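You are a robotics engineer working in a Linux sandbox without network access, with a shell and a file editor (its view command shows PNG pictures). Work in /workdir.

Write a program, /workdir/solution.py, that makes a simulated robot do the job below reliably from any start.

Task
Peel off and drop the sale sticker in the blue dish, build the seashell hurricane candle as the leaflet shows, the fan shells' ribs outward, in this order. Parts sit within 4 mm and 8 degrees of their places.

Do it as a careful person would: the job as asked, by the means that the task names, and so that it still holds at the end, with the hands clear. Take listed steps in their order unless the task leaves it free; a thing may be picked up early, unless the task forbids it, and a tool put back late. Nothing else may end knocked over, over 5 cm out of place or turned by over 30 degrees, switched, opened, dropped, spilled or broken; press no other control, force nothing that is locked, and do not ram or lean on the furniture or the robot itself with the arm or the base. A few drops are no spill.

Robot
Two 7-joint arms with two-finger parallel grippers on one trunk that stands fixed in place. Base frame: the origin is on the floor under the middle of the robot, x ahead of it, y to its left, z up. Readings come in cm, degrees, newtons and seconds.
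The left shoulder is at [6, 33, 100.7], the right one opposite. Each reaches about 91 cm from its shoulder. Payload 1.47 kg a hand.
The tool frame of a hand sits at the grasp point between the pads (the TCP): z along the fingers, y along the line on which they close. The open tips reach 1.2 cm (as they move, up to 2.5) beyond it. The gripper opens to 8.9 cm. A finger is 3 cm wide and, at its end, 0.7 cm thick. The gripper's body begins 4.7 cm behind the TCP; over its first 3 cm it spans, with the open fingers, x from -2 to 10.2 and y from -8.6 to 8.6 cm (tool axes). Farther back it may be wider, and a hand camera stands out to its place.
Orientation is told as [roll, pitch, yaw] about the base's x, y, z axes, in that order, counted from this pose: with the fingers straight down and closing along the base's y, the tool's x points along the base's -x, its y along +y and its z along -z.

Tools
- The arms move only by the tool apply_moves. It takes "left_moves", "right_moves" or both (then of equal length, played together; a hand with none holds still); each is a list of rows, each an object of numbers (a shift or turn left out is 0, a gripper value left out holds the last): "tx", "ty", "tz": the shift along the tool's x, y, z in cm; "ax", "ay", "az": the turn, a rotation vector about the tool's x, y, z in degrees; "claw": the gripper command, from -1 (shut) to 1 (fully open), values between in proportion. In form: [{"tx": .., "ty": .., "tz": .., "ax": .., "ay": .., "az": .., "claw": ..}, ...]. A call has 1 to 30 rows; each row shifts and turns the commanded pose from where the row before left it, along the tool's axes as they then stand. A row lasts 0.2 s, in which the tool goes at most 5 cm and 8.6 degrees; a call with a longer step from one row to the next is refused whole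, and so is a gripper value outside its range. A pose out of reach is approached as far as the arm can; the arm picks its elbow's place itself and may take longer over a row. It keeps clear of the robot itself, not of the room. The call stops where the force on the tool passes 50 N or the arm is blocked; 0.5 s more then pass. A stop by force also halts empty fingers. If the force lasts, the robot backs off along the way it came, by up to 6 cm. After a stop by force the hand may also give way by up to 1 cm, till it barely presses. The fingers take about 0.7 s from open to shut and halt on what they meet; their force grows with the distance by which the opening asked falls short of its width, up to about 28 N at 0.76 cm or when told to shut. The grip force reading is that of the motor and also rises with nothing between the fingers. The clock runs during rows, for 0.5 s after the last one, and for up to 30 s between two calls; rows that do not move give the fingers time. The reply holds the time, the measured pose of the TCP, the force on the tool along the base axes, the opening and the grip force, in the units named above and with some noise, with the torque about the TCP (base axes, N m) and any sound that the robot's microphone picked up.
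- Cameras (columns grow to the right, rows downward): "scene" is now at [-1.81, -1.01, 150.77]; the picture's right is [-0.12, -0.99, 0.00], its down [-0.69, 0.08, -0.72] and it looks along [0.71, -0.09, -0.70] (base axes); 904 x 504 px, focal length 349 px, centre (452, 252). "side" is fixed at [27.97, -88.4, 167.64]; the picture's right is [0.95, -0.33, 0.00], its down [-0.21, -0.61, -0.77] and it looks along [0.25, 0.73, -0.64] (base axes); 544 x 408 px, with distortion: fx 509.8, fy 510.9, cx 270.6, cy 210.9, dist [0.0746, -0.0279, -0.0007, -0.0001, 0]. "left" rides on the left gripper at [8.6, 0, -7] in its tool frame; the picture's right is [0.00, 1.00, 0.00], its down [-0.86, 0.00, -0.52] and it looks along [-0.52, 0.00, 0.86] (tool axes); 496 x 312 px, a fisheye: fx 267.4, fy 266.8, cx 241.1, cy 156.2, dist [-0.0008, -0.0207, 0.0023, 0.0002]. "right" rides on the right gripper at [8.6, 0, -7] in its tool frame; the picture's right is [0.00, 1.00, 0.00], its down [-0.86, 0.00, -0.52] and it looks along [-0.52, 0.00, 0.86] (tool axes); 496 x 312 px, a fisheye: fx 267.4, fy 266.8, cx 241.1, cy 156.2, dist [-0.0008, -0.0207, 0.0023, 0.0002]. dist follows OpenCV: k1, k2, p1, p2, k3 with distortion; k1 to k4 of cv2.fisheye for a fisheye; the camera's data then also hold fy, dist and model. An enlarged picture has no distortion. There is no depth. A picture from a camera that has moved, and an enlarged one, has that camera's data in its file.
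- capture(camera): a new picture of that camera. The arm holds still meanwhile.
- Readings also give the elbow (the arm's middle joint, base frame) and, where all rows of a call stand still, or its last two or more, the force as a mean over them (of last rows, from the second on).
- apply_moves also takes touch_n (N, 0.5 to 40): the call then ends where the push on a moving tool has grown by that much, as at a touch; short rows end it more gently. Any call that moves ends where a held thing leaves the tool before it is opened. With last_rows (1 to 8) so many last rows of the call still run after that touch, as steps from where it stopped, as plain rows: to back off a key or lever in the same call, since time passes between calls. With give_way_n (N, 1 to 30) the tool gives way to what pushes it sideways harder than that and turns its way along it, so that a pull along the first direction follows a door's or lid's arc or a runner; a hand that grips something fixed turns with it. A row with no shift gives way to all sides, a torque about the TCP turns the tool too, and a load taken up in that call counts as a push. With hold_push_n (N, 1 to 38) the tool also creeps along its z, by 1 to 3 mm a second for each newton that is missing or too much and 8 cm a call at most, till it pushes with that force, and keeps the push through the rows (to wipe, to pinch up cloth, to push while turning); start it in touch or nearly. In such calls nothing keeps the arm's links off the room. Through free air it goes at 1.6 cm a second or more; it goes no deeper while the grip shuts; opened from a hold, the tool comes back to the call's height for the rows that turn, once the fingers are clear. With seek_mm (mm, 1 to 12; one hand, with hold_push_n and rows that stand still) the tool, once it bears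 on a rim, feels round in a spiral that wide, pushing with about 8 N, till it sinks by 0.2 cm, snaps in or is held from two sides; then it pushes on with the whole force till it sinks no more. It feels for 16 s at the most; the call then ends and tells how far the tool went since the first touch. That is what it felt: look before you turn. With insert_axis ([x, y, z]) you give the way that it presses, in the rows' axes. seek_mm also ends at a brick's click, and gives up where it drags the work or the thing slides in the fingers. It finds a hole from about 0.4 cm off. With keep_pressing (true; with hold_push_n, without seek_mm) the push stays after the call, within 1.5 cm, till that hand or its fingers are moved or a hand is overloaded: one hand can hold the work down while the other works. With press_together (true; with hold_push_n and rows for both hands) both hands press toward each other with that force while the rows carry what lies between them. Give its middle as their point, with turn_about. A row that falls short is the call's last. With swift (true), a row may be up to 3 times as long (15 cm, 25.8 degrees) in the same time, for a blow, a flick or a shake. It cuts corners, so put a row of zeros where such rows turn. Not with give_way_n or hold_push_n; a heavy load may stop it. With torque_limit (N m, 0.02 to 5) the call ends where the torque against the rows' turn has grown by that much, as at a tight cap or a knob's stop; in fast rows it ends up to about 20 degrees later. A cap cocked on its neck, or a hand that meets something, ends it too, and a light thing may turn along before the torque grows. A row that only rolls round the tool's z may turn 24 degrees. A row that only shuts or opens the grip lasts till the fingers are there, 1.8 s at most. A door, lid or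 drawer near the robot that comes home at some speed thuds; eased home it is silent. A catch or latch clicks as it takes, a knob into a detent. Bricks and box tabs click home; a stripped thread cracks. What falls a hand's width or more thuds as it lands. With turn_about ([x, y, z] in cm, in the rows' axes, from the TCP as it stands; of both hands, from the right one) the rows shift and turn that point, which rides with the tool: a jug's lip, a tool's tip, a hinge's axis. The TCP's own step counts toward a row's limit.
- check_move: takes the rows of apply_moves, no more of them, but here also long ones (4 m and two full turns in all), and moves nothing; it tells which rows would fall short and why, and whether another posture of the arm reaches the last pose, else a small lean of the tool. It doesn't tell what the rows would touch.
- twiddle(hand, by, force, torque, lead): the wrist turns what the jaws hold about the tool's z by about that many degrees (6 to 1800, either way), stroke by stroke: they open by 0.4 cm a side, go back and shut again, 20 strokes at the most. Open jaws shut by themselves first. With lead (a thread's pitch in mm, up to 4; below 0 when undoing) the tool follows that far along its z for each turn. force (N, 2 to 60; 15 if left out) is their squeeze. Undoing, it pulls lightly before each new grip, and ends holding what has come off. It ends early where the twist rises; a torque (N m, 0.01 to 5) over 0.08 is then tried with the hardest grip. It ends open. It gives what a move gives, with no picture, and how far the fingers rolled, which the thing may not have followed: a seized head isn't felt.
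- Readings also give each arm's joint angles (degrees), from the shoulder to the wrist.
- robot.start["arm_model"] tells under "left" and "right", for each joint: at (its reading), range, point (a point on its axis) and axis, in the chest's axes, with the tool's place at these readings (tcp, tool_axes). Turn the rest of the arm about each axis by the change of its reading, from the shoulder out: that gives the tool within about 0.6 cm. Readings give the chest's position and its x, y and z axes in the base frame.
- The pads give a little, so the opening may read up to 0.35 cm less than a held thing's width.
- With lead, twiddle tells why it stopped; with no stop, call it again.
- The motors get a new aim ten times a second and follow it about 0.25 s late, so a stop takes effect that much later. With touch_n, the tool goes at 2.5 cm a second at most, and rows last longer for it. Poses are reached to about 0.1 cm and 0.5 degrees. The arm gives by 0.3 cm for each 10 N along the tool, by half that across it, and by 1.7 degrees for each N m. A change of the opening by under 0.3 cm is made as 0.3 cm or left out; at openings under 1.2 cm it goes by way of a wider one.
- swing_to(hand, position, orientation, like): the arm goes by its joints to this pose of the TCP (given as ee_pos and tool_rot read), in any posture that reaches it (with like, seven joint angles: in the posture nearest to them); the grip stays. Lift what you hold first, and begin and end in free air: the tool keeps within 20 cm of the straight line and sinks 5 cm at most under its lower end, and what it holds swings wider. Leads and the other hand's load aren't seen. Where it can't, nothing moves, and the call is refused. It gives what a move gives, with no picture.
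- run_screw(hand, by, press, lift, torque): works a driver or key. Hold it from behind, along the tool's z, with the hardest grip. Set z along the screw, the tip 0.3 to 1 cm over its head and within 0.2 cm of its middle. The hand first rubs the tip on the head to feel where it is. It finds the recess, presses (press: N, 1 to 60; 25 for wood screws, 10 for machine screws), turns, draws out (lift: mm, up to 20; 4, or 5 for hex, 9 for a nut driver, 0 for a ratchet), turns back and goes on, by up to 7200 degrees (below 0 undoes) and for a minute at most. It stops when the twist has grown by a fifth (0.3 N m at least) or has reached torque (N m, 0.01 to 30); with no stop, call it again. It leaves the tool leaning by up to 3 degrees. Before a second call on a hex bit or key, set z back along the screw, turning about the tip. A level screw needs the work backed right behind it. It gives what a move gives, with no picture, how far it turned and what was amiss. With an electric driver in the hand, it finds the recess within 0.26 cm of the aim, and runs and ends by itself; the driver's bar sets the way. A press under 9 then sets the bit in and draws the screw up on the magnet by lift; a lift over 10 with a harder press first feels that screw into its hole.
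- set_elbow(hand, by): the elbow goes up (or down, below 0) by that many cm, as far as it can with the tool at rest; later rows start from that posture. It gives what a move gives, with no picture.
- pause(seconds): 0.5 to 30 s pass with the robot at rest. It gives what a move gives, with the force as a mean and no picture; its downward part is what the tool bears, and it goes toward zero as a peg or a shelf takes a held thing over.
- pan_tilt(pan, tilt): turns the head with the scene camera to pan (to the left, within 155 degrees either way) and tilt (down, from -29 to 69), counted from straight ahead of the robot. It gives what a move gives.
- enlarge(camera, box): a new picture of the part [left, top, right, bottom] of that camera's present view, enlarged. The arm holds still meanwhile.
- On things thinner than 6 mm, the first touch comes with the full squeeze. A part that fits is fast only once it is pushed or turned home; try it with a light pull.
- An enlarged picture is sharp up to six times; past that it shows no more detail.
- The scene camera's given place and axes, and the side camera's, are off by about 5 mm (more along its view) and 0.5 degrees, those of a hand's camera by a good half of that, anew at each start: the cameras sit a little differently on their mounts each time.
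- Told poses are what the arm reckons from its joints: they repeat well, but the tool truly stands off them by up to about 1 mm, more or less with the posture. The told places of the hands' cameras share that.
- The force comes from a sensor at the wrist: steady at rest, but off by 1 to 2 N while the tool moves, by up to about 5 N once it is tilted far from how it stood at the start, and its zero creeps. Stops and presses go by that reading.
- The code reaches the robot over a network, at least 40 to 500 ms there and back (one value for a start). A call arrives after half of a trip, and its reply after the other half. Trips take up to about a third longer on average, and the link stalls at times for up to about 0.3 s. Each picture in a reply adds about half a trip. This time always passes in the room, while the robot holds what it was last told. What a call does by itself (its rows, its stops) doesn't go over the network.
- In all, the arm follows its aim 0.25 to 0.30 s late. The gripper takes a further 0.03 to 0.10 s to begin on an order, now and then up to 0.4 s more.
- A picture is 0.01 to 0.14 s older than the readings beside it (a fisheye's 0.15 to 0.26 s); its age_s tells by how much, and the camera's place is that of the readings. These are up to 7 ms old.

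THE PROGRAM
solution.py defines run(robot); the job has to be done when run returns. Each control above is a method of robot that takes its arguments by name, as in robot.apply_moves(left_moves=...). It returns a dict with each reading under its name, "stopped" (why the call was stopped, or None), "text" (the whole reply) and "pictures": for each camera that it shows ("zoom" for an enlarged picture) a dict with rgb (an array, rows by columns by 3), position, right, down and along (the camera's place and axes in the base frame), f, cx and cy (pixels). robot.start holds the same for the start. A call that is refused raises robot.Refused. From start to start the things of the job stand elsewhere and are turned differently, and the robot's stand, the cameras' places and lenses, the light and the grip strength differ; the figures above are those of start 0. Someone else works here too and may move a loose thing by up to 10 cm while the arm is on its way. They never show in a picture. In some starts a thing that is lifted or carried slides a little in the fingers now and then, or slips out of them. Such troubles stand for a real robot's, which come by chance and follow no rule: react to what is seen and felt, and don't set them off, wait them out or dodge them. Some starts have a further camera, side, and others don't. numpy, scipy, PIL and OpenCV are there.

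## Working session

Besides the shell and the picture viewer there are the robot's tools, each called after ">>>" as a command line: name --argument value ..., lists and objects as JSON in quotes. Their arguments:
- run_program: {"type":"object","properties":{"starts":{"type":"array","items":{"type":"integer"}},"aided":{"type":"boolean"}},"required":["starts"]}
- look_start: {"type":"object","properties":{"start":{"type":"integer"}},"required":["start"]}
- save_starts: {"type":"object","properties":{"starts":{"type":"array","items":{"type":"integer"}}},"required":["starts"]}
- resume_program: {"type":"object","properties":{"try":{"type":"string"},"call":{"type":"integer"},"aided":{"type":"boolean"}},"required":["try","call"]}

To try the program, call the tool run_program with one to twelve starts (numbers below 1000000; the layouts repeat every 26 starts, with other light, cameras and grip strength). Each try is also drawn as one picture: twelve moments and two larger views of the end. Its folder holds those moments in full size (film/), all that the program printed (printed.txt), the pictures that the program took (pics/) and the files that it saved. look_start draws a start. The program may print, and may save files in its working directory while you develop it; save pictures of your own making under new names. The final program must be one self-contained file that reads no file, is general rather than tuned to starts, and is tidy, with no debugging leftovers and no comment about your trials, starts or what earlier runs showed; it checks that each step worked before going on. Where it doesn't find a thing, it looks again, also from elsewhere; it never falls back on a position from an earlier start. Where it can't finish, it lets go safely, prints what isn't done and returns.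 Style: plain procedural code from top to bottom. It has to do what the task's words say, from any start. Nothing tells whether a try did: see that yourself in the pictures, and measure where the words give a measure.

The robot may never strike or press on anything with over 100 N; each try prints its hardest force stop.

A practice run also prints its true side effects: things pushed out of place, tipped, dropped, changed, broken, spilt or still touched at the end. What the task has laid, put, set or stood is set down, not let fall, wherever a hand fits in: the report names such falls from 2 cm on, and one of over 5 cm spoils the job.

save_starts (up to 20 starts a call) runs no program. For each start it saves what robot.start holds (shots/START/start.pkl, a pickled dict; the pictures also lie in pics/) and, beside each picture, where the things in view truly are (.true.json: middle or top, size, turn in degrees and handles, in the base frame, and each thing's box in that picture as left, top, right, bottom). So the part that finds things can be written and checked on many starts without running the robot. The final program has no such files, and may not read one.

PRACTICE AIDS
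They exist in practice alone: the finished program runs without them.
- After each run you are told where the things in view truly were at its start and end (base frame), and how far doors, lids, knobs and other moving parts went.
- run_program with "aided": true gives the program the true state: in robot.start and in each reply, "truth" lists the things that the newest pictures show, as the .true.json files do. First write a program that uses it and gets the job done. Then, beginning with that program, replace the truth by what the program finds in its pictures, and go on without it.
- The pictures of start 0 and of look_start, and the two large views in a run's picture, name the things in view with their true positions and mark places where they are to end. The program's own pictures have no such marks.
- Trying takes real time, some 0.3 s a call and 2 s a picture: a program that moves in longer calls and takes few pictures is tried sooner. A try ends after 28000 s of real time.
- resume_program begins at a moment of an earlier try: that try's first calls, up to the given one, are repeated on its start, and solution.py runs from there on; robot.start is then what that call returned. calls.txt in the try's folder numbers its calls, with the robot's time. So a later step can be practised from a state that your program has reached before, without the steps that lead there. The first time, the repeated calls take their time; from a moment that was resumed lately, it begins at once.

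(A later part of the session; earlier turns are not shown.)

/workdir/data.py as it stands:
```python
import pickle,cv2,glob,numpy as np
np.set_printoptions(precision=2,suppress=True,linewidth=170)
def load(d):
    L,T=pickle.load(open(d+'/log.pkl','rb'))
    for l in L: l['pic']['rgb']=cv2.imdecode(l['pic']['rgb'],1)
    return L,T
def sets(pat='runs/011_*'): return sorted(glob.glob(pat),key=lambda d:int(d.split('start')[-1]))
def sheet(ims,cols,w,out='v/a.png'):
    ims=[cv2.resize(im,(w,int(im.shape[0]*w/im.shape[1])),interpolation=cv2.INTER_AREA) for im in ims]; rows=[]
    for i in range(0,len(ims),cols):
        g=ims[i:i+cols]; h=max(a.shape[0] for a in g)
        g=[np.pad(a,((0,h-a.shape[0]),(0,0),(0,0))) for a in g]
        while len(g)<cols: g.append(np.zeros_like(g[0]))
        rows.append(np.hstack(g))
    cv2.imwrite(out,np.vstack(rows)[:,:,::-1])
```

```bash
cd /workdir && cat p4_move.py p6_plan.py
```

```text
# ---------------------------------------------------------------- moving the arms

PARKED = {"left": (np.array([24, 44, 118.0]), 100), "right": (np.array([24, -44, 118.0]), -100)}


def tool_axes(camera_side, lean=0):
    """Fingers down and the camera toward camera_side; a lean above 0 lowers the camera."""
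    return leaning(camera_side, lean) * [1, -1, -1]


def pose(hand):
    turned = Rotation.from_euler("xyz", S["reading"][hand + "_tool_rot"], degrees=True).as_matrix()
    return np.array(S["reading"][hand + "_ee_pos"], float), turned * [-1, 1, -1]


def opening(hand):
    return max(0.0, S["reading"][hand + "_opening"])


def holding(hand):
    return opening(hand) > 0.1


def held(hand):
    return S["held"][hand] and carried(S["held"][hand], *pose(hand))


def arm_links(hand):
    """Point clouds whose hulls hold the arm's links."""
    model, R, shift, joints = S["arm_model"][hand], np.eye(3), np.array(S["reading"]["chest position"]), []
    for point, axis, at, now in zip(model["point"], model["axis"], model["at"], S["reading"][hand + "_joint angles"]):
        joints.append((R @ point + shift, R @ axis))
        Q = turn(np.multiply(axis, now - at))
        R, shift = R @ Q, shift + R @ (point - Q @ point)
    (upper, _), (elbow, _), (wrist, forearm), _, (flange, _) = joints[2:]
    corners = [SHOULDER[hand], upper, elbow, wrist + forearm * (forearm @ (elbow - wrist)), wrist, flange - 10 * pose(hand)[1][:, 2], flange]
    ball = 5.5 * unit(grid(*[[-1, 0, 1]] * 3))
    return [np.vstack([a + ball, b + ball]) for a, b in zip(corners, corners[1:])]


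def stretch(hand, p, R):
    """The wrist's distance from the shoulder (64.8 at most) and the last joint's turn from the middle of its range."""
    d = np.einsum("...i,...ij->...j", p - SHOULDER[hand], R) - [0, 0, 24.68]
    return np.hypot(d[..., 2], length(d[..., :2]) - 7.6), abs(azimuth(d))


def within_reach(hand, p, R):
    """The orientation, leaned outward as far as the arm needs to reach p."""
    leaned = turn(np.outer(np.arange(0, 41, 1), unit(np.cross(p - SHOULDER[hand], UP)))) @ R
    return leaned[np.argmax(stretch(hand, p, leaned)[0] < 64.1)]


def between(hand, start, end, step):
    """Poses a row apart, from start to end, that keep the last joint off its stop."""
    ends = []
    for p, R in (start, end):
        axis = np.cross(R[:, 2], UP)
        tilt = unit(axis) * np.degrees(np.arctan2(length(axis), -R[2, 2]))
        ahead = azimuth(p - 24.68 * R[:, 2] - SHOULDER[hand])
        ends.append(np.r_[p, tilt, ahead + wrap(azimuth((turn(tilt).T @ R)[:, 0]) - ahead)])
    change = ends[1] - ends[0]
    if length(change[:2]) < 6 and abs(wrap(change[6])) < 20:
        change[6] = wrap(change[6])
    count = int(max(length(change[:3]) / step, (length(change[3:6]) + abs(change[6])) / 8.3)) + 1
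    return [(x[:3], turn(x[3:6]) @ tool_axes(x[6])) for x in ends[0] + np.outer(np.arange(1, count + 1) / count, change)]


def send(hand, rows, **options):
    S["reading"] = S["robot"].apply_moves(**{hand + "_moves": rows}, **options)
    return S["reading"]["stopped"]


def claw(width):
    return float(np.clip(width / 8.89 * 2 - 1, -1, 1))


def set_jaws(hand, width):
    send(hand, [{"claw": claw(width)}])


def wait():
    S["reading"] = S["robot"].pause(seconds=0.5)


def move(hand, goals, step=4.5, width=None, **options):
    """Goes through the poses; returns why it stopped early, or None."""
    rows, (p, R) = [], pose(hand)
    for goal in goals:
        for next_p, next_R in between(hand, (p, R), goal, step):
            change = np.r_[(next_p - p) @ R, np.degrees(Rotation.from_matrix(R.T @ next_R).as_rotvec())]
            rows.append(dict(zip(("tx", "ty", "tz", "ax", "ay", "az"), map(float, change))))
            p, R = next_p, next_R
    if width is not None:
        rows[0]["claw"] = claw(width)
    for first in range(0, len(rows), 30):
        stopped = send(hand, rows[first:first + 30], **options)
        if stopped or S["held"][hand] and not holding(hand):
            return stopped or "its load has left the fingers"
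    if length(pose(hand)[0] - p) > 0.7 or np.trace(pose(hand)[1].T @ R) < 2.995:
        return "the arm fell short"


def check(condition, trouble):
    if not condition:
        raise RuntimeError(trouble)


def go(hand, goals, **options):
    stopped = move(hand, goals, **options)
    check(not stopped, f"the {hand} hand stopped on its way: {stopped}")


def rise(hand, by, step=4.5):
    p, R = pose(hand)
    return move(hand, [(p + by * UP, within_reach(hand, p + by * UP, R))], step)


def travel(hand, p, R, width=None):
    """Goes up, across at the lowest height that clears everything, and down to the pose; ends with the elbow up."""
    (p0, R0), load = pose(hand), S["held"][hand]
    points = np.vstack([gripper_points(opening(hand)), gripper_points(width or opening(hand))] + ([surface_of(load)] if load else []))
    for z in max(p0[2], p[2]) + np.arange(0, 30):
        above = [np.r_[p0[:2], z], np.r_[p[:2], z]]
        across = [(above[0], R0)] + between(hand, (above[0], R0), (above[1], R), 4.4)
        across = [(a, within_reach(hand, a, B)) for a, B in across]
        cloud = placed(points, *map(np.array, zip(*across)))
        if S["unsure"]:
            if cloud[..., 2].min() > 107:
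                break
        elif cloud[..., 2].min() > 99 and clearance(cloud, others(load)).min() > 1.2 and (cloud[..., 2] > safe_level(cloud)).all():
            break
    up, down = [[(a, within_reach(hand, a, B)) for a, B in between(hand, *leg, 4.4)[:-1]] for leg in (((p0, R0), (above[0], R0)), ((above[1], R), (p, R)))]
    if width is not None and z > p0[2] + 0.5:
        go(hand, up + across[:1])
        up, across = [], across[1:]
    go(hand, up + across + down + [(p, R)], width=width)
    aside = unit(np.cross(p - 24.68 * R[:, 2] - SHOULDER[hand], UP))
    if abs((S["reading"][hand + "_elbow"] - SHOULDER[hand]) @ aside) > 5:
        S["reading"] = S["robot"].set_elbow(hand=hand, by=20)


def park(hand):
    p, side = PARKED[hand]
    if length(pose(hand)[0] - p) > 2:
        travel(hand, p, tool_axes(side))


def other_hand(hand):
    return "left" if hand == "right" else "right"

# ---------------------------------------------------------------- choosing hand and grip
# Per kind: the width between the pads, the opening to come and go with, the height needed for a straight way in
# or out, and the variants: (sideways place and height of the grip on the thing, shift across the pad, depth of
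# the fingertips past it, lean, cost). Each variant is tried with the camera on every side of the thing.

LEANS = (0, 12, -12, 24, -24)
GRIP = {
    "dish": (0.2, 4, 2, [(1.3, 6.2, 0, 0, lean, 0) for lean in LEANS]),
    "fan": (0.75, 1.9, 2.2, [(0, 3.1, 0, 1 - abs(lean) / 150, lean, 0.12 * max(0, -lean)) for lean in LEANS]),
    "spiral": (2.03, 2.9, 2.2, [(0, 2.75, 0, 0.8, lean, 0.05 * max(0, -lean)) for lean in LEANS]
               + [(0, 2.7, shift, 0.55, lean, 1 + 2 * shift ** 2 + abs(lean) / 20) for lean in range(-132, 133, 12) for shift in (0, 0.7, -0.7, 1.2, -1.2)]),
    "astride": (2.2, 2.2, 1, [(0, 2.7, 0, -0.6, lean, 0) for lean in range(-132, 133, 6)]),
    "glass": (5.6, 6.8, 5, [(0, 5.4, 0, depth, lean, 1.3 - depth) for lean in LEANS for depth in (1.3, 0.7)]
              + [(0, 4.4, 0, 1, lean, 3) for lean in range(-90, 91, 15)]),
    "candle": (4.5, 5.9, 5.4, [(0, 5.6, 0, depth, lean, 3 * (0.9 - depth)) for lean in LEANS for depth in (0.9, 0.5, 0.2)]
               + [(0, height, 0, depth, lean, 4 - depth) for lean in range(-105, 106, 15) for height in (5.2, 3.4) for depth in (1, 0.3)]),
    "chimney": (0.45, 2.6, 6, [(side, 10.6, 0, 1.4, lean, 0) for lean in LEANS for side in (6.25, -6.25)]),
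}


def camera_sides(kind):
    return np.array([90, 270]) if kind == "fan" else np.arange(0, 360, 15)


def grips(thing):
    """The tool's poses for all grips of a thing, indexed by camera side and variant."""
    width, _, _, variants = GRIP[thing["kind"]]
    side, height, shift, depth, lean, _ = np.array(variants).T
    R = tool_axes(0 * lean, lean)
    p = np.c_[0 * side, side, height] + R[..., 0] * shift[:, None] + R[..., 2] * (depth - tip_length(width))[:, None]
    around = thing["Q"] @ yawed(camera_sides(thing["kind"]))
    middle = thing["p"] + thing["Q"][:, 0] * (0.25 if thing["kind"] == "fan" else 0)
    return middle + p @ np.swapaxes(around, 1, 2), around[:, None] @ R


def awkwardness(hand, p, R, width, things, headroom=0):
    """A cost for each pose of the hand; it is infinite out of reach and where the gripper would touch something."""
    reach, roll = np.maximum(stretch(hand, p, R), stretch(hand, p + headroom * UP, R))
    slope = np.degrees(np.arccos(np.clip(-R[..., 2, 2], -1, 1)))
    cost = 0.3 * np.clip(reach - 61, 0, None) + 0.05 * np.clip(roll - 115, 0, None) + 0.03 * slope + 0.1 * np.clip(slope - 45, 0, None)
    fine = (reach < 64) & (roll < 153) & (slope < 64 + 10 * S["slack"])
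    if fine.any():
        cloud = placed(gripper_points(width), p[fine], R[fine])
        room, floor = clearance(cloud, things), (cloud[..., 2] - safe_level(cloud)).min(-1)
        squeeze = 5 * np.clip(1.3 - room, 0, None) ** 2 + 30 * np.clip(0.15 - floor, 0, None)
        cost[fine] += np.where((room > 0.25 - 0.5 * S["slack"]) & (floor > 0.15 - S["slack"]), squeeze, np.inf)
    return np.where(fine, cost, np.inf)


def strains(thing, hand):
    """The cost of each grip of the thing where it stands."""
    (p, R), (_, wide, headroom, variants) = grips(thing), GRIP[thing["kind"]]
    fine = abs(R[..., 2, 1]) < 0.27
    if thing.get("sticker"):
        fine &= abs(wrap(camera_sides("glass"), 180))[:, None] <= 30
    cost = np.full(fine.shape, np.inf)
    cost[fine] = awkwardness(hand, p[fine], R[fine], wide, others(thing), headroom * (0.3 + 0.7 * ("seat" in thing)))
    return cost + np.array(variants)[:, 5] + thing.get("extra", 0)


def keyed(thing):
    """Whether the thing's turn about its own axis matters."""
    return thing["kind"] == "fan" or thing.get("sticker", False)


def rolled_level(thing):
    """A fallen round thing with its own y axis level, so that two of the camera sides close the fingers level."""
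    if tilt_of(thing["Q"]) < 12 or keyed(thing):
        return thing
    return dict(thing, Q=leaning(azimuth(thing["Q"][:, 2]), tilt_of(thing["Q"])))


def ways(things, goals, hands=SHOULDER):
    """For each hand, thing and goal, the easiest grip that takes the thing there, if there is one."""
    plans = []
    for hand in hands if things and goals else []:
        starts = [(thing, strains(thing, hand)) for thing in map(rolled_level, things)]
        for j, goal in enumerate(goals if any(np.isfinite(start).any() for _, start in starts) else []):
            end = strains(dict(goal, name=things[0].get("name")) if len(things) == 1 else goal, hand)
            for i, (thing, start) in enumerate(starts):
                total = start + (end if keyed(goal) else end.min(0))
                total += S["troubles"] * 0.3 * np.random.default_rng(S["troubles"]).random(total.shape)
                cost = total.min() + (length(pose(hand)[0] - PARKED[hand][0]) < 2) - 0.02 * goal["p"][0]
                plans.append(dict(cost=cost, hand=hand, thing=thing, goal=goal, grip=np.unravel_index(total.argmin(), total.shape), pair=(i, j)))
    return sorted([plan for plan in plans if np.isfinite(plan["cost"])], key=lambda plan: plan["cost"])


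def choose(things, goals, hands=SHOULDER):
    return next(iter(ways(things, goals, hands)), None)


def share_out(things, goals):
    """The first move of the easiest way to share the things out among the goals, or None."""
    plans, cost = ways(things, goals), np.full((len(things), len(goals)), 30.0)
    for plan in plans[::-1]:
        cost[plan["pair"]] = plan["cost"]
    pairs = list(zip(*linear_sum_assignment(cost)))
    return next((plan for plan in plans if plan["pair"] in pairs), None)


def free_spots(thing, count=6):
    """Flat places on the board or the rack with room round them, as upright poses of the thing."""
    radius = BODY[thing["kind"]][:, 3].max()
    points = on_board(*grid(np.arange(-7.5, 8, 1.5), np.arange(-30, 31, 1.5)).T, BOARD)
    points[:, 2] = level(points, radius + 1)
    holes = np.array([carried(t, S["board"]["p"], S["board"]["Q"])["p"] for t in RACK_SEATS])
    flat = (level(points, -radius - 0.5) == points[:, 2]) & (points[:, 2] < WAX) & (length((points[:, None] - holes)[..., :2]).min(1) > 2.5)
    room = np.where(flat, clearance(points[:, None] * [1, 1, 0], others(thing)) - radius, 0)
    score, spots = np.where(room > 2, np.minimum(room, 5) - 0.1 * length(points - S["bed"]["p"]), -np.inf), []
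    while len(spots) < count and np.isfinite(score.max()):
        spots.append(dict(kind=thing["kind"], p=points[score.argmax()], Q=np.eye(3), name=thing.get("name")))
        score[length(points - spots[-1]["p"]) < 6] = -np.inf
    if keyed(thing):
        return [dict(spot, Q=yawed(a), sticker=thing.get("sticker", False)) for spot in spots for a in range(0, 360, 45)]
    return spots


def laid_down(spot, towards):
    Q, kind = leaning(towards, 85 if spot["kind"] == "spiral" else 90), spot["kind"]
    return dict(spot, Q=Q, p=spot["p"] + UP * BODY[kind][:, 3].max() - Q[:, 2] * MIDDLE[kind])


def by_way_of_spot(thing, goals, hands):
    """A move to a free spot from which the thing can be taken to a goal; a fallen thing may have to be laid down there first."""
    onward = [dict(spot, extra=plan["cost"]) for spot in free_spots(thing) for plan in [choose([spot], goals, hands)] if plan]
    plan = choose([thing], onward)
    if plan or tilt_of(thing["Q"]) < 30:
        return plan
    lying = [(laid_down(spot, towards), spot) for spot in onward[:3] for towards in (180, 135, 225, 90, 270)]
    return choose([thing], [dict(a, extra=then["cost"]) for a, b in lying for then in [choose([a], [b])] if then])


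def rolling_clear(thing):
    """A sideways push for a fallen spiral that lies too close to something for the fingers, or None."""
    plans, thing = [], rolled_level(thing)
    for hand in SHOULDER:
        for way in (thing["Q"][:, 1], -thing["Q"][:, 1]):
            cost = strains(dict(thing, kind="astride", p=thing["p"] + 0.45 * way), hand) + strains(dict(thing, p=thing["p"] + 2 * way), hand).min()
            plans.append(dict(cost=cost.min(), hand=hand, thing=thing, way=way, grip=np.unravel_index(cost.argmin(), cost.shape)))
    return min([plan for plan in plans if np.isfinite(plan["cost"])], key=lambda plan: plan["cost"], default=None)


def make_way(things, goals, hands=SHOULDER):
    """A move that brings one of the things nearer to a goal which no single grip takes it to, or None."""
    for thing in things:
        plan = by_way_of_spot(thing, goals, hands) or thing["kind"] == "spiral" and tilt_of(thing["Q"]) > 70 and rolling_clear(thing)
        if plan:
            return plan
    movable = [t for t in S["loose"] if t["kind"] != "dish" and t["name"] not in S["shifted"]]
    for neighbour in sorted(movable, key=lambda t: min(length(t["p"] - thing["p"]) for thing in things)):
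        if 0 < min(length(neighbour["p"] - thing["p"]) for thing in things) < 14:
            plan = choose([neighbour], [spot for spot in free_spots(neighbour) if all(length(spot["p"] - t["p"]) > 14 for t in things)])
            if plan:
                return dict(plan, shifting=True)


def next_move(kind):
    """The next move toward filling the seats of a kind; a far seat may be filled from a near one by the other hand."""
    numbers = [k for k, s in enumerate(SEATS) if s["kind"] == kind]
    empty, filled = [target(k) for k in numbers if k not in S["seated"]], [seat(k) for k in numbers if k in S["seated"]]
    loose = [t for t in S["loose"] if t["kind"] == kind]
    check(loose, f"a {kind} wasn't found")
    toppled = kind in ("glass", "candle") and tilt_of(loose[0]["Q"]) > 30
    for slack in (0, 0.25, 0.5):
        S["slack"] = slack
        plan = toppled and by_way_of_spot(loose[0], empty, SHOULDER)
        plan = plan or share_out(loose, empty) or choose([s for s in filled if choose(loose, [s])], empty) or make_way(loose, empty)
        if plan:
            return plan
```

```bash
cd /workdir && cat p7_job.py
```

```text
# ---------------------------------------------------------------- picking and placing

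# PLAY: how far a held thing is apt to slide down in the fingers, and to swing about three axes.
# HOVER: the heights over its seat at which it is looked at on the way down.

HOVER = {"fan": (6.2, 3.8, 2.1), "spiral": (6.2, 3.8, 2.1), "glass": (7.2, 2.1), "candle": (7.5, 5.5), "chimney": (9.6, 6, 2.1)}
PLAY = {"fan": (0.04, [0, 1.2, 0]), "spiral": (0.04, [3, 4, 0]), "glass": (0.4, [0.4, 1, 0]), "candle": (0.4, [0.3, 0.5, 0]), "chimney": (0.3, [1, 2, 1.5])}


def gripping(hand, kind):
    return abs(opening(hand) - GRIP[kind][0]) < {"chimney": 0.33, "fan": 0.12}.get(kind, 0.4)


def clear_of(thing, p, R):
    """How far the hand has to rise from a grip for its fingertips to be above the thing."""
    tips = placed(gripper_points(GRIP[thing["kind"]][1]), p, R)[:, 2].min()
    return surface_of(thing)[:, 2].max() + 1.2 + 1.8 * thing.get("sticker", 0) - tips


def close_views(hand, thing):
    """Close pictures of a thing from the hand and, unless the arm is in the way, from the head."""
    views = look([hand, "scene"], centre_of(thing), 3 + 1.3 * BODY[thing["kind"]][:, 3].max())
    return [view for view in views if view["camera"] == hand or colour_at(view, surface_of(thing))[1].mean() > 0.15]


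def pick(plan):
    """Looks from above, goes down, looks again and grips; plans anew if the thing has moved."""
    hand, thing, kind = plan["hand"], plan["thing"], plan["thing"]["kind"]
    park(other_hand(hand))
    p, R = (a[plan["grip"]] for a in grips(thing))
    above = clear_of(thing, p, R) * UP
    travel(hand, p + above, within_reach(hand, p + above, R), GRIP[kind][1])
    for attempt in range(4):
        seen = sight(thing, close_views(hand, thing))
        if not seen and kind == "spiral" and "name" in thing:
            S["troubles"] += 1
            update(inspect(thing), kind)
            return False
        update(seen, kind)
        moved, thing = length(centre_of(seen) - centre_of(thing)), seen
        down = length(pose(hand)[0] - p) < 0.4
        if down and moved < 0.3:
            break
        if down or moved > 1:
            rise(hand, max(0.1, (p + above - pose(hand)[0])[2]))
        if moved > 1:
            return False
        p, R = (a[plan["grip"]] for a in grips(thing))
        go(hand, [(p + above - 0.5 * UP, within_reach(hand, p + above, R))])
        if move(hand, [(p, R)], step=0.5, touch_n=4):
            rise(hand, (p + above - pose(hand)[0])[2])
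    else:
        check(False, f"the fingers didn't get round the {kind}")
    set_jaws(hand, 0)
    if not gripping(hand, kind):
        set_jaws(hand, GRIP[kind][1])
        check(False, f"the {kind} wasn't gripped")
    p, R = (a[plan["grip"]] for a in grips(thing))
    load = relative(thing, p, R)
    load["p"] += (p - pose(hand)[0]) @ R * [1, 0, 1]
    forget(thing)
    S["held"][hand] = dict({key: load[key] for key in load if key != "seat"}, grip=plan["grip"], origin=thing)
    stopped = rise(hand, 2, 0.6)
    check(not stopped and holding(hand), f"the {kind} didn't come up: {stopped}")
    return True


def measure_held(hand, views):
    """Measures how the thing sits in the fingers; it may have slid or swung there. For a shell, the peg counts most."""
    thing, (p, R) = held(hand), pose(hand)
    across = unit(np.cross(R[:, 1], UP))
    axes = np.array([across, R[:, 1], np.cross(across, R[:, 1])]).T
    slide, twist = PLAY[thing["kind"]]
    seen = settle(thing, views, [0.12, 0.02 if thing["kind"] == "fan" else 0.08, slide], twist, axes=axes)
    peg = [dict(view, band=(0, seen["p"][2] + 1.5)) for view in views]
    if thing["kind"] == "fan":
        seen = settle(seen, peg, [0.06, 0.02, 0], [3, 0, 0], FINE, axes)
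    elif thing["kind"] == "spiral" and tilt_of(seen["Q"]) < 30:
        seen = settle(seen, peg, [0.06, 0.04, 0], [0, 0, 0], FINE[2:], axes)
    if seen["score"] > 0.15:
        S["held"][hand] = relative(with_sticker(seen, views) if thing.get("sticker") else seen, p, R)


def tool_for(hand, goal, side):
    """The tool's pose that brings the held thing to the goal."""
    load = S["held"][hand]
    R = grips(goal)[1][side, load["grip"][1]]
    R = turn(np.degrees(np.cross(R @ load["Q"][:, 2], goal["Q"][:, 2]))) @ R
    return goal["p"] - R @ load["p"], R


def easiest_goal(hand, goals):
    load, options = S["held"][hand], []
    for goal in goals:
        cost = strains(goal, hand)[:, load["grip"][1]]
        side = load["grip"][0] if keyed(goal) else cost.argmin()
        options.append((cost[side], side, goal))
    cost, side, goal = min(options, key=lambda option: option[0], default=(np.inf, 0, None))
    check(np.isfinite(cost), f"there is no place to set the {load['kind']} down")
    return goal, side


def aim_at(hand, goal, side):
    """Brings the held thing just over the goal, measuring it and the bed on the way; returns the goal as it now is.

    The hand's pictures from all heights count together, as only the held thing keeps its place in them.
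    """
    kind, sunk, earlier = goal["kind"], goal.get("sunk", 0), []
    heights = HOVER[kind] if "seat" in goal else (sunk + 4, sunk + 1.5)
    for attempt in range(3):
        p, R = tool_for(hand, goal, side)
        travel(hand, p + heights[0] * UP, within_reach(hand, p + heights[0] * UP, R))
        if "seat" not in goal or track_bed(hand):
            break
        check(attempt < 2 and find_bed(), "the wax bed isn't where it was")
        goal, side = easiest_goal(hand, [target(goal["seat"])])
    for height in heights:
        if height < heights[0]:
            p, R = tool_for(hand, goal, side)
            go(hand, [(p + height * UP, within_reach(hand, p + height * UP, R))], step=0.5, touch_n=4)
        views = close_views(hand, dict(held(hand), p=held(hand)["p"] - UP))
        if "seat" in goal:
            if height == heights[1 if kind == "chimney" else -1]:
                check(track_bed(hand), "the wax bed has moved")
            align_head(views)
            goal = target(goal["seat"])
        unobstructed(views, held(hand))
        if height < heights[0] or kind not in ("fan", "spiral"):
            measure_held(hand, views + [dict(view, aim=centre_of(held(hand)), **mount(hand)) for view in earlier])
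        earlier += views[:1]
    return goal, side


def is_down(hand, goal):
    """Whether the held thing has gone all the way in; the hand also stops high if the thing has slid in the fingers."""
    thing, sunk = held(hand), goal.get("sunk", 0)
    high = (thing["p"] - goal["p"])[2]
    if high < 0.55 or high > sunk + 2:
        return high < 0.55
    views = close_views(hand, thing)
    heights = [0, high, sunk - 0.1] if high > sunk > 0 else [0, high]
    trials = [dict(thing, p=thing["p"] + (height - high) * UP) for height in heights]
    scores = [settle(t, unobstructed(views, t), [0.1, 0.1, 0.08], [2, 2, 0])["score"] for t in trials]
    chosen = np.argmax(np.array(scores) + 0.05 * (np.array(heights) > 0))
    S["held"][hand] = relative(trials[chosen], *pose(hand))
    return chosen == 0


def lower(hand, goal, side, aside=0):
    """Lowers the held thing straight into its place, or a little aside, with two light pushes; says whether it went in."""
    (p, R), sunk = tool_for(hand, goal, side), goal.get("sunk", 0)
    if np.any(aside):
        rise(hand, sunk + 0.4 - (pose(hand)[0] - p)[2], 0.6)
    go(hand, [(p + aside + (sunk + 0.6) * UP, R)], step=0.3, touch_n=3)
    wait()
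    for force in (3, 4) if sunk else (3,):
        move(hand, [(p + aside - 0.3 * UP, R)], step=0.4 if sunk > 2 else 0.16, touch_n=force)
        check(holding(hand), f"the {goal['kind']} left the fingers")
        if (held(hand)["p"] - goal["p"])[2] < (0.55 if sunk or tilt_of(goal["Q"]) < 30 else 1):
            return True
    return False


def insert(hand, goal, side):
    """Brings the held thing into the goal. If it lands on a rim, taps round that spot, aims anew, and at last feels for the hole."""
    for attempt in range(3):
        goal, side = aim_at(hand, goal, side)
        if lower(hand, goal, side) or is_down(hand, goal):
            return goal
        if "sunk" in goal:
            ring = heading(np.array([0, 180, 90, 270]) + 45 * attempt) @ goal["Q"].T
            if any(lower(hand, goal, side, aside) for aside in ring * (0.1 + 0.04 * attempt + 0.04 * BODY[goal["kind"]][:, 3].max())):
                return goal
            if attempt == 2:
                send(hand, [{"tx": 0.0}] * 5, hold_push_n=5, seek_mm=3, insert_axis=[float(v) for v in -pose(hand)[1][2]])
            if is_down(hand, goal):
                return goal
        rise(hand, 1.5, 0.6)
    check(False, f"the {goal['kind']} didn't go into its place")


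def place(hand, goals):
    """Sets the held thing down at the easiest of the goals, and looks how it sits."""
    goal, side = easiest_goal(hand, goals)
    kind, S["doubted"] = goal["kind"], goal.get("seat")
    goal = insert(hand, goal, side)
    thing = dict(held(hand), p=goal["p"], Q=held(hand)["Q"] if goal.get("sticker") else goal["Q"])
    set_jaws(hand, GRIP[kind][1])
    S["held"][hand] = None
    check(not rise(hand, clear_of(thing, *pose(hand)), 1.5), "the hand didn't come free")
    if "seat" in goal:
        S["seated"].append(goal["seat"])
        track_bed(hand)
        seen = in_seat(goal["seat"], close_views(hand, goal))
        forget(goal)
    else:
        seen = dict(kind=kind, p=thing["p"], Q=thing["Q"], sticker=goal.get("sticker", False), score=1)
        seen = inspect(seen) if tilt_of(goal["Q"]) > 30 else seen
    check(seen, f"the {kind} isn't where it was set")
    note([seen])
    S["doubted"] = None


def roll_clear(plan):
    """Sets the fingertips astride the top of a fallen spiral and draws it sideways."""
    hand, thing, way = plan["hand"], plan["thing"], plan["way"]
    park(other_hand(hand))
    p, R = (a[plan["grip"]] for a in grips(dict(thing, kind="astride", p=thing["p"] + 0.45 * way)))
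    travel(hand, p + 2 * UP, R, GRIP["astride"][1])
    seen = sight(thing, close_views(hand, thing))
    check(seen and length(centre_of(seen) - centre_of(thing)) < 1, "the spiral isn't where it was")
    p = p + centre_of(seen) - centre_of(thing)
    go(hand, [(p + UP, R)])
    move(hand, [(p - 0.1 * UP, R)], step=0.1, touch_n=2)
    move(hand, [(pose(hand)[0] + 2.4 * way, R)], step=0.3, touch_n=8)
    rise(hand, 4, 1)
    forget(thing)
    seen = inspect(dict(seen, p=seen["p"] + 2 * way))
    check(seen, "the spiral has rolled away")
    note([seen])


def transfer(plan):
    check(plan, "no grip was found")
    if "way" in plan:
        roll_clear(plan)
    elif pick(plan):
        place(plan["hand"], [plan["goal"]])
        if plan.get("shifting"):
            S["shifted"].append(S["named"])


# ---------------------------------------------------------------- the sticker

PEEL_PATH = ((1, 0.6), (1.8, 1.8), (2.6, 2.8), (3.4, 3.8), (4.6, 4.4), (7, 4.4))


def pinch_pose(glass, lean):
    """The left tool's pose on the sticker's free tab; it leans away from the right hand, which leans by lean."""
    R = glass["Q"] @ turn([0, 60 - lean, 0]) @ tool_axes(-90)
    return glass["p"] + glass["Q"] @ [2.6, 0, 6.95] - R[:, 2] * tip_length(0.2), R


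def peeling_places():
    """Poses of the glass low over the bed, the sticker to the left, at which both hands have room."""
    off_middle, lean = abs(camera_sides("glass") - 180)[:, None], np.array(GRIP["glass"][3])[:, 4]
    extra = np.where((off_middle <= 30) & np.isin(lean, (12, 24)), 0.08 * off_middle + 0.05 * (24 - lean), np.inf)
    goals = []
    for shift in grid([-7, -3], [-3, 2, 7], [3, 7]):
        goal = dict(kind="glass", p=S["bed"]["p"] + shift, Q=yawed(90), sticker=True)
        p, R = pinch_pose(goal, 18)
        path = p + [[0, 0, 0], [0, 4.6, -4.4], [0, 7, -4.4]]
        cost = awkwardness("left", path, np.tile(R, (3, 1, 1)), 2.2, [t for t in others() if t["kind"] != "glass"], 3).max()
        if np.isfinite(cost) and clearance(surface_of(goal)[None], [t for t in others() if t["kind"] != "glass"])[0] > 1:
            goals.append(dict(goal, extra=extra + cost + 0.3 * shift[2]))
    return goals


def peel():
    """The right hand holds the glass while the left pinches the sticker's tab and pulls it outward and down."""
    glasses = [t for t in S["loose"] if t["kind"] == "glass"]
    check(glasses, "the glass wasn't found")
    if tilt_of(glasses[0]["Q"]) > 30:
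        transfer(make_way(glasses, free_spots(glasses[0])))
        return survey()
    if not glasses[0].get("sticker"):
        seen = with_sticker(glasses[0], both_sides(centre_of(glasses[0]), 20, 7))
        check(seen.get("sticker"), "the sticker wasn't seen on the glass")
        return update(seen, "glass")
    goals = peeling_places()
    plan = choose(glasses, goals, ["right"])
    if not plan:
        return transfer(make_way(glasses, goals, ["right"]))
    if not pick(plan):
        return
    travel("right", *tool_for("right", plan["goal"], plan["grip"][0]))
    lean = GRIP["glass"][3][plan["grip"][1]][4]
    for attempt in range(3):
        p, R = pinch_pose(held("right"), lean)
        if not attempt:
            travel("left", p - 10 * R[:, 2], R, 2.2)
        go("left", [(p - 4 * R[:, 2], R)], step=2)
        measure_held("right", look(["left", "right", "scene"], centre_of(held("right")) + UP, 6))
        glass = held("right")
        p, R = pinch_pose(glass, lean)
        go("left", [(p - 3 * R[:, 2], R)])
        move("left", [(p, R)], step=0.5, touch_n=4)
        set_jaws("left", 0)
        if opening("left") > 0.07:
            move("left", [(p + glass["Q"] @ [out, 0, -down], R) for out, down in PEEL_PATH], step=0.3)
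            left_on = share(look(["right", "scene"], centre_of(glass), 6), patch_of_sticker(held("right"), 0), yellow)
            if left_on < 0.1:
                S["sticker"], S["held"]["right"]["sticker"] = "in the hand" if opening("left") > 0.07 else "lost", False
                return check(S["sticker"] != "lost", "the sticker has left the fingers")
        set_jaws("left", 2.2)
    check(False, "the sticker didn't come off")


def find_dish(middle, half):
    """Looks for the dish round middle and notes where it stands; returns it, or None."""
    for dish in blobs("dish", look(["left", "scene"], middle, half), middle, half, 1):
        S["loose"] = [t for t in S["loose"] if t["kind"] != "dish"]
        note([dict(dish, score=1)])
        return S["loose"][-1]


def over(dish):
    """The left tool's pose from which the sticker falls into the dish."""
    cost = strains(dish, "left")
    check(np.isfinite(cost.min()), "the blue dish is out of reach")
    return [a[np.unravel_index(cost.argmin(), cost.shape)] for a in grips(dish)]


def release_sticker():
    S["sticker"] = "lost"
    set_jaws("left", GRIP["dish"][1])
    rise("left", 7)


def drop_sticker():
    """Lets the sticker go low over the dish, and looks whether it lies in it."""
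    dish = next((t for t in S["loose"] if t["kind"] == "dish"), None)
    for attempt in range(4):
        if not dish:
            park("left")
            dish = find_dish(on_board(0, 22, 93), 22) or find_dish(on_board(0, -22, 93), 22)
        check(dish, "the blue dish wasn't found")
        p, R = over(dish)
        travel("left", p + 5 * UP, within_reach("left", p + 5 * UP, R))
        was, dish = dish, find_dish(dish["p"], 13)
        if dish and length(dish["p"] - was["p"]) < 1.2:
            break
    else:
        check(False, "the hand didn't get over the blue dish")
    go("left", [(p + dish["p"] - was["p"], R)], step=1.5)
    release_sticker()
    inside = dish["p"] + UP + np.vstack([heading(np.arange(0, 360, 5)) * r for r in np.arange(0.2, 3.4, 0.2)])
    if share(look(["left", "scene"], dish["p"], 7), inside, yellow) > 0.01 or share(look_from("left", dish["p"], 120, 20, 7), inside, yellow) > 0.01:
        S["sticker"] = "in the dish"


# ---------------------------------------------------------------- the job

def put_down(hand):
    load = S["held"][hand]
    origin = [load["origin"]] if "seat" in load["origin"] or load["kind"] == "fan" else []
    spots = free_spots(load)
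    place(hand, origin + [dict(spot, extra=3) for spot in spots]
          + [dict(laid_down(spot, a), extra=9) for spot in spots for a in range(0, 360, 45) if tilt_of(load["origin"]["Q"]) > 30])


def let_go(hand):
    """Lowers what the hand holds till it touches, opens, and draws back."""
    p, R = pose(hand)
    move(hand, [(p - (surface_of(held(hand))[:, 2].min() - COUNTER) * UP, R)], step=0.3, touch_n=3)
    set_jaws(hand, GRIP[S["held"][hand]["kind"]][1])
    S["held"][hand] = None


def recover():
    """After a mishap: empties the hands safely and lifts them clear."""
    for hand in SHOULDER:
        if not holding(hand):
            S["held"][hand] = None
        p, R = pose(hand)
        if length(p - pose(other_hand(hand))[0]) < 20 and not S["held"][hand]:
            move(hand, [(p - 8 * R[:, 2], R)], step=1.5)
        elif p[2] < 108 and not S["held"][hand]:
            rise(hand, 6, 1.5)
    for hand in SHOULDER:
        if S["held"][hand]:
            try:
                park(other_hand(hand))
                put_down(hand)
            except (RuntimeError, S["robot"].Refused) as trouble:
                print("While setting down:", trouble)
                if S["held"][hand]:
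                    let_go(hand)
                rise(hand, 6, 1.5)
    S["unsure"], S["upset"] = S["sticker"] != "in the hand", False


def unbuilt():
    return [s["kind"] for k, s in enumerate(SEATS) if k not in S["seated"]]


def step():
    """Does the next thing that is to be done; says whether there was any."""
    if S["upset"]:
        recover()
    elif S["troubles"] > 15:
        return False
    elif S["unsure"]:
        survey()
    elif S["sticker"] == "in the hand":
        drop_sticker()
    elif S["held"]["right"]:
        park("left")
        put_down("right")
    elif S["sticker"] == "on the glass":
        peel()
    elif unbuilt():
        transfer(next_move(unbuilt()[0]))
    else:
        return False
    return True


def withdraw():
    """Lays down whatever is still held, and takes the hands clear."""
    for hand in SHOULDER:
        if S["held"][hand]:
            let_go(hand)
    if S["sticker"] == "in the hand":
        travel("left", *over(min(free_spots(dict(kind="dish")), key=lambda spot: strains(spot, "left").min())))
        release_sticker()
    for hand in SHOULDER:
        park(hand)


def run(robot):
    S.update(robot=robot, reading=robot.start, arm_model=robot.start["arm_model"], held=dict.fromkeys(SHOULDER), loose=[], seated=[], shifted=[],
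             named=0, troubles=0, slack=0, doubted=None, upset=False, unsure=True, pan=None, sticker="on the glass", bed=dict(Q=np.eye(3)),
             calibrated=dict.fromkeys(SHOULDER, 0), correction={camera: np.zeros(6) for camera in ("left", "right", "scene")},
             lenses={hand: robot.capture(camera=hand)["pictures"][hand] for hand in SHOULDER})
    for _ in range(100):
        try:
            if not step():
                break
        except Exception as trouble:
            print("Trouble:", trouble)
            S["troubles"], S["upset"] = S["troubles"] + 1, True
    try:
        withdraw()
    except Exception as trouble:
        print("Trouble:", trouble)
    undone = ["sticker"] * (S["sticker"] != "in the dish") + unbuilt()
    print("Not done: " + ", ".join(undone) if undone else "The sticker is in the dish and the hurricane candle is built.")
```

```bash
cd /workdir && cat dev.py; cat vis.py; cat lg.sh; ls runs/025_start112; cat runs/025_start112/log.txt; tail -5 runs/025_start112/calls.txt; cat runs/025_start112/printed.txt; free -m
```

```text
# ---- development logging
import time as _time, pickle as _pickle, traceback as _tb
np.set_printoptions(precision=2,suppress=True,linewidth=200)
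D={'truth':None,'n':0,'log':None}
_NAME={'fan':'fan shell','spiral':'spiral','glass':'small glass','candle':'candle','chimney':'chimney','dish':'blue dish','bed':'wax bed'}
_HC={'fan':2.2,'spiral':2.8,'glass':3.1,'candle':3.75,'chimney':6,'dish':.95,'bed':0}
def _log(*a):
    if D['log'] is None: D['log']=open('log.txt','w')
    print('%4.0f'%S['reading']['time'],*a,file=D['log'],flush=True)
def _err(t,R=None):
    T=D['truth']
    if not T or not t: return ''
    T=T['things'] if isinstance(T,dict) else T
    c=t['p']+t['Q'][:,2]*_HC[t['kind']]; L=[x for x in T if _NAME[t['kind']] in x['name'] and 'size' in x]
    if not L: return 'err?'
    b=min(L,key=lambda x:length(c-x['centre'])); e=c-b['centre']
    return 'err%s t%.0f/%s'%(e if R is None else e@R,tilt_of(t['Q']),b['tilt'])+(' yaw%.0f'%wrap(azimuth(t['Q'][:,0])-b['yaw']-270,90 if t['kind']=='bed' else 360) if t['kind'] in('bed','fan') or t.get('sticker') else '')
def _draw(tag,views,ths):
    D['n']+=1; ims=[]
    for v in views:
        im=v['rgb'].astype(float); im=(im*(240/np.percentile(im,98))).clip(0,255).astype('uint8')
        im[cv2.morphologyEx(v['hidden'].astype('uint8'),cv2.MORPH_GRADIENT,np.ones((2,2)))>0]=(0,200,0)
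        for t in ths:
            if t and t['kind'] in OUTLINE:
                u,T=projected(t['kind'],v,t['p'][None],t['Q'][None])
                for a,b in zip(u[0],T[0]):
                    if abs(b)>1e-3 and abs(a)<3000:
                        b=b*scale_of(v)*.25; cv2.line(im,(int((a-b).real*8),int((a-b).imag*8)),(int((a+b).real*8),int((a+b).imag*8)),(0,60,255),1,cv2.LINE_AA,3)
        ims.append(im[:496,204:700] if im.shape[1]>800 and tag!='survey' else im[:496])
    if ims: cv2.imwrite('d%03d_%s.jpg'%(D['n'],tag),np.hstack([np.pad(i,((0,496-len(i)),(0,0),(0,0))) for i in ims])[:,:,::-1],[1,88])
    return '#%d'%D['n']
def _dump(tag,views,thing):
    V=[{k:(cv2.imencode('.png',x)[1] if k=='rgb' else x) for k,x in v.items() if isinstance(k,str) and k not in('colours',)} for v in views]
    _pickle.dump((V,thing,{k:x for k,x in S.items() if k not in('robot','lenses')},D['truth']),open('d%03d_%s.pkl'%(D['n'],tag),'wb'))
class _Proxy:
    def __init__(s,r): s.r=r; s.start=r.start; s.Refused=r.Refused
    def __getattr__(s,n):
        def f(**k):
            r=getattr(s.r,n)(**k); D['truth']=r.get('truth',D['truth']); D['calls']=D.get('calls',0)+1
            if 'seek_mm' in k: _log('   SEEK',(r['stopped'] or '')[30:70],[l[-40:] for l in r['text'].split('\n') if 'since' in l])
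            elif n=='set_elbow': D['elb']=D.get('elb',0)+1; D['elb']<4 and _log('   ELBOW',k['hand'],S['reading'][k['hand']+'_elbow'],r[k['hand']+'_elbow'],'%.1f s'%(r['time']-S['reading']['time']),r['stopped'])
            elif r.get('stopped') and D.get('quiet'): D['touches'].append('z%.2f F%s'%(r[D['hand']+'_ee_pos'][2],(np.array(r[D['hand']+'_contact_force'])@D['goal']['Q']).round(1)))
            elif r.get('stopped'): _log('   STOP',r['stopped'][11:70],[(r[h+'_ee_pos'],r[h+'_contact_force']) for h in SHOULDER if h+'_moves' in k])
            if 'heard' in r.get('text',''): _log('   HEARD',[l for l in r['text'].split('\n') if 'heard' in l])
            return r
        return f
def _wrap(name,after=None,before=None):
    f=globals()[name]
    def g(*a,**k):
        x=before(*a,**k) if before else None
        r=f(*a,**k)
        if after: after(r,x,*a,**k)
        return r
    globals()[name]=g
def _sc(t): return '%.2f'%t['score'] if t else 'None'
_wrap('settle',lambda r,x,*a,**k:D.update(last=r))
_wrap('sight',lambda r,x,t,v:(_log('  sight',t['kind'],_sc(r),_sc(D['last']),'moved %.2f'%length(centre_of(r)-centre_of(t)) if r else '',_err(r or t),_draw('sight',v,[r or t])),_dump('sight',v,t)))
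_wrap('measure_held',lambda r,x,h,v:(_log('  held',_sc(D['last']),'before',x[0],'after',_err(held(h),pose(h)[1]),_draw('held',v,[held(h)])),_dump('held',v,(h,x[1]))),lambda h,v:(_err(held(h),pose(h)[1]),dict(S['held'][h])))
_wrap('measure_bed',lambda r,x,v:(_log('  bed',r,_sc(D['last']),'moved',(S['bed']['p']-x['p'])[:2],_err(S['bed']),_draw('bed',v,[S['bed']])),_dump('bed',v,x)) if not r or D['last']['score']<.35 or length(S['bed']['p']-x['p'])>.15 else 0,lambda v:S['bed'])
_wrap('in_seat',lambda r,x,k,v:(_log('  in_seat',k,bool(r),r and sits_in(r,seat(k)),_sc(D['last']),'off',centre_of(D['last'])-centre_of(seat(k)),'tilt %.0f'%tilt_of(D['last']['Q']),'seat',_err(seat(k)),_draw('in',v,[D['last']])),_dump('in',v,seat(k))))
_wrap('inspect',lambda r,x,t:_log('  inspect',_sc(t),centre_of(t),'->',_sc(r),_sc(D['last']),_err(r or t),'az %.0f'%azimuth(D['last']['Q'][:,2]),_draw('inspect',D['views'][-2:],[D['last']])))
_wrap('look',lambda r,x,*a:D.update(views=(D.get('views',[])+r)[-8:]))
_wrap('calibrate',lambda r,x,h:_log('  calibrate',h,'%.2f'%S['calibrated'][h],S['correction'][h]))
_wrap('search',lambda r,x,areas:(_log(' search',*['%s %s %s'%(t['kind'][:2],_sc(t),centre_of(t).round(0).astype(int)) for t in S['loose'] if t['name']>x[0]],S['seated']),[_draw('survey',v,S['loose']) for v,_,_ in areas]),lambda areas:[S['named']]+[(D.update(n=D['n']+1),_dump('area',v,(m,h))) for v,m,h in areas])
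_wrap('pick',None,lambda pl:_log('PICK call',D['calls'],pl['hand'],pl['thing']['kind'],pl['thing'].get('seat',''),centre_of(pl['thing']).round(1),'tilt %.0f'%tilt_of(pl['thing']['Q']),'->',pl['goal'].get('seat',pl['goal']['p']),'side',camera_sides(pl['thing']['kind'])[pl['grip'][0]],GRIP[pl['thing']['kind']][3][pl['grip'][1]][:5],'cost %.1f'%pl['cost']))
_wrap('roll_clear',None,lambda pl:_log('ROLL call',D['calls'],pl['hand'],centre_of(pl['thing']),pl['way'],GRIP['astride'][3][pl['grip'][1]]))
_wrap('set_jaws',lambda r,x,h,w:_log('  jaws',h,w,'->',opening(h),x,'F',S['reading'][h+'_contact_force']),lambda h,w:('foot %.2f'%held(h)['p'][2]+' '+_err(held(h))) if held(h) and w else '')
_wrap('lower',lambda r,x,h,g,s,a=0:(_log('  lower',a@g['Q'] if np.any(a) else '',r,'high %.2f'%(held(h)['p']-g['p'])[2],*D['touches']),D.update(quiet=0)),lambda h,g,*a:D.update(quiet=1,touches=[],goal=g,hand=h))
_wrap('is_down',lambda r,x,h,g:(_log('  is_down',r,'high %.2f'%(held(h)['p']-g['p'])[2],_err(held(h)),_draw('down',D['views'][-2:],[held(h)])),_dump('down',D['views'][-2:],(h,x,g))),lambda h,g:dict(S['held'][h]))
_step=step
def step():
    try: return _step()
    except Exception:
        D.update(quiet=0); e=_tb.format_exc(); _log('TROUBLE',e.strip().split('\n')[-1],[l.split(', in ')[-1] for l in e.split('\n') if ', in ' in l and not l.endswith(' g')])
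        if 'RuntimeError' not in e: _log(e)
        raise
_wrap('drop_sticker',lambda r,x:_log('STICKER',S['sticker'],'%.3f'%D['share'],pose('left')[0],S['reading']['left_tool_rot'],[(t['name'][:7],t['centre']) for t in (D['truth']['things'] if isinstance(D['truth'],dict) else D['truth'] or []) if 'size' in t and ('sticker' in t['name'] or 'blue dish' in t['name'])],_draw('dish',D['views'][-2:],[])))
_wrap('share',lambda r,x,*a:D.update(share=np.max(r)))
_wrap('peel',lambda r,x:_log('PEEL',S['sticker'],'left %.2f'%D['share'],opening('left'),_draw('peel',D['views'][-2:],[held('right')])))
_rec=recover
def recover():
    _rec()
    if S['troubles']>=10: S['troubles']=99
DROP=[]
_send=send
def send(hand,rows,**o):
    L=S['held'][hand]
    if L and L['kind'] in DROP and S['seated'] and len(rows)>=5 and not o and max(abs(r.get(k,0)) for r in rows for k in('tx','ty','tz'))>2:
        rng=np.random.default_rng(int(S['reading']['time']*100)); DROP.remove(L['kind']); k=int(rng.integers(max(0,min(3,len(rows)-3)),min(9,len(rows)-2)))
        rows=[dict(r) for r in rows[:k+3]]; rows[k]['claw']=claw(opening(hand)+1)
        _send(hand,rows); _send(hand,[{'claw':-1.}]); _log('DROPPED',L['kind'],'row',k,pose(hand)[0])
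        return 'forced drop'
    return _send(hand,rows,**o)
_run=run
def run(robot):
    t0=_time.process_time()
    try: _run(_Proxy(robot))
    except Exception: _log('CRASH',_tb.format_exc()); print(_tb.format_exc()[-600:])
    _log('END',S['sticker'],unbuilt(),'troubles',S['troubles'],'cpu %.0f'%(_time.process_time()-t0))
import time
for f in sorted(__import__('glob').glob('/workdir/p[0-9]_*.py')): exec(open(f).read())
from data import load,sets,sheet
def mk(l):
    v=dict(l['pic']); v['camera']=l['hand']; v['tag']=l['tag']; v['pose']=l['pose']
    v['aim']=np.array(l['P']) if l['P'] is not None else None
    if v['aim'] is None:
        S.setdefault('correction',{c:np.zeros(6) for c in('left','right','scene')}); h,w=v['rgb'].shape[:2]; v['aim']=on_level(v,np.array([w/2,h/2]),94)
    v['solids']=[]; v['hidden']=np.zeros(v['rgb'].shape[:2],bool); v['band']=None; return v
def draw(v,ths,gain=True,k=1):
    im=v['rgb'].astype(float)
    if gain: im=im*(240/np.percentile(im,98))
    im=cv2.resize(im.clip(0,255).astype('uint8'),None,fx=k,fy=k,interpolation=cv2.INTER_CUBIC)
    for t in ths:
        u,T=projected(t['kind'],v,t['p'][None],t['Q'][None])
        for a,b in zip(u[0],T[0]):
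            if abs(b)>1e-3 and abs(a)<3000:
                b=b*scale_of(v)*.3; a=(a+.5+.5j)*k-.5-.5j; b*=k
                cv2.line(im,(int((a-b).real*8),int((a-b).imag*8)),(int((a+b).real*8),int((a+b).imag*8)),(0,60,255),1,cv2.LINE_AA,3)
        if 'score' in t:
            c=pixels(v,t['p'])*k
            if abs(c).max()<3000: cv2.putText(im,'%.2f'%t['score'],(int(c[0]),int(c[1])+12),0,.45,(255,0,0),1)
    return im
def tr(T,name):
    out=[]
    for t in T:
        if name in t['name'] and 'size' in t and all(np.linalg.norm(np.array(t['centre'])-o['centre'])>.5 for o in out): out.append(t)
    return out
def unfish(l,P,half,n=496):
    from base import project
    p=l['pic']; v=dict(p); v.pop('model'); A=np.array([p['right'],p['down'],p['along']]).T; q=(P-p['position'])@A
    v['f']=n/2/half*q[2]; v['cx']=n/2-v['f']*q[0]/q[2]; v['cy']=n/2-v['f']*q[1]/q[2]
    u,w=np.meshgrid(np.arange(n),np.arange(n)); ray=np.dstack([(u-v['cx'])/v['f'],(w-v['cy'])/v['f'],np.ones_like(u)])
    m=project(p,p['position']+ray.reshape(-1,3)@A.T).reshape(n,n,2).astype('float32'); v['rgb']=cv2.remap(p['rgb'],m[...,0],m[...,1],cv2.INTER_CUBIC)
    return mk(dict(l,pic=v,P=P))
def fingview(l):
    p=l['pic']; A=np.array([p['right'],p['down'],p['along']]).T; B=np.array([[0,1,0],[-.856,0,-.517],[-.517,0,.856]]).T
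    tcp,R=l['pose']
    v=unfish(l,tcp+R@[0,0,.5],7); return v,dict(kind='fingers',p=tcp,Q=R)
MOUNT=unit(np.array([[0,1,0],[-.856,0,-.517],[-.517,0,.856]]))
def own(v):
    if v['camera']!='scene':
        p,R=v['pose']; v['position']=p+R@LENS; v['right'],v['down'],v['along']=MOUNT@R.T
    return v
def prep(d):
    S['correction']={c:np.zeros(6) for c in('left','right','scene')}
    L,T=load(d); V=[own(mk(l)) for l in L if l['tag']!='fingers']; by=lambda *tags:[v for v in V if v['tag'] in tags]
    for h in('left','right'):
        v,t=fingview([l for l in L if l['tag']=='fingers' and l['hand']==h][0]); snap(t,own(v),(.5,.3,.15,.1),np.array([.2]*3+[.3]*3),True)
    t=tr(T,'wax bed')[0]; bed=snap(dict(kind='bed',p=np.array(t['centre']),Q=yawed(t['yaw'])),by('bed')[2],(.5,.3,.1),np.array([1,1,.02,0,0,3]))
    v=by('sbed')[0]; b=settle(bed,[v],[.6,.6,0],[0,0,1]); S['correction']['scene'][:3]=camera_pose(v)[1].T@(bed['p']-b['p'])
    snap(bed,v,(.3,.1),np.array([.5,.5,.7,.5,.5,.5]),True)
    bd=peaks('board',by('sleft','sright'),*upright(span(54,10,.3),span(-5,16,.3),[BOARD],span(0,6,1.5)),.2)[0]; bd=settle(bd,by('sleft','sright'),[.3,.3,0],[0,0,.7])
    return by,T,bed,bd
import pickle,glob
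np.set_printoptions(precision=2,suppress=True,linewidth=200)
def undump(f):
    V,t,s,T=pickle.load(open(f,'rb')); S.clear(); S["slack"]=0; S.update(s)
    for v in V: v['rgb']=cv2.imdecode(v['rgb'],1)
    [hide([v],[]) for v in V if "band" not in v]; return V,t,(T['things'] if isinstance(T,dict) else T)
_NAME={'fan':'fan shell','spiral':'spiral','glass':'small glass','candle':'candle','chimney':'chimney','dish':'blue dish','bed':'wax bed'}
_HC={'fan':2.2,'spiral':2.8,'glass':3.1,'candle':3.75,'chimney':6,'dish':.95,'bed':0}
def err(t,T):
    c=t['p']+t['Q'][:,2]*_HC[t['kind']]; L=[x for x in T if _NAME[t['kind']] in x['name'] and 'size' in x]
    b=min(L,key=lambda x:length(c-x['centre'])); return np.r_[c-b['centre'],wrap(azimuth(t['Q'][:,0])-b['yaw']-270),tilt_of(t['Q'])-b['tilt']]

def on_level(view, uv, z):
    eye, axes = camera_pose(view)
    ray = np.concatenate([(uv - [view["cx"], view["cy"]]) / view["f"], np.ones_like(uv[..., :1])], -1) @ axes.T
    return eye + ray * (z - eye[2]) / ray[..., 2:]
#!/bin/bash
# compact log: lg.sh run start
grep -v "  sight\|  held\|  jaws\|calibrate\|lower  True\|in_seat [0-9]* True True\|ELBOW" runs/$1_start$2/log.txt | cut -c1-${3:-190}
calls.txt
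d001_bed.jpg
d001_bed.pkl
d002_area.pkl
d003_area.pkl
film
film.png
log.txt
pics
printed.txt
solution.py
  39   calibrate right 0.99 [ 0.03  0.22  0.48  0.07  0.1  -0.09]
  39   bed True 0.87 moved [0.85 0.07]  #1
  59    ELBOW right [-12.4, -36.0, 123.9] [-11.61, -31.8, 124.69] 1.3 s None
  65   calibrate left 0.98 [ 0.09  0.   -0.13 -0.15  0.08  0.2 ]
35 65.6 s enlarge
36 72.6 s apply_moves
37 74.6 s apply_moves
38 75.9 s pause
39 76.2 s enlarge
               total        used        free      shared  buff/cache   available
Mem:            3984         323        3721          13         126        3660
Swap:              0           0           0
```

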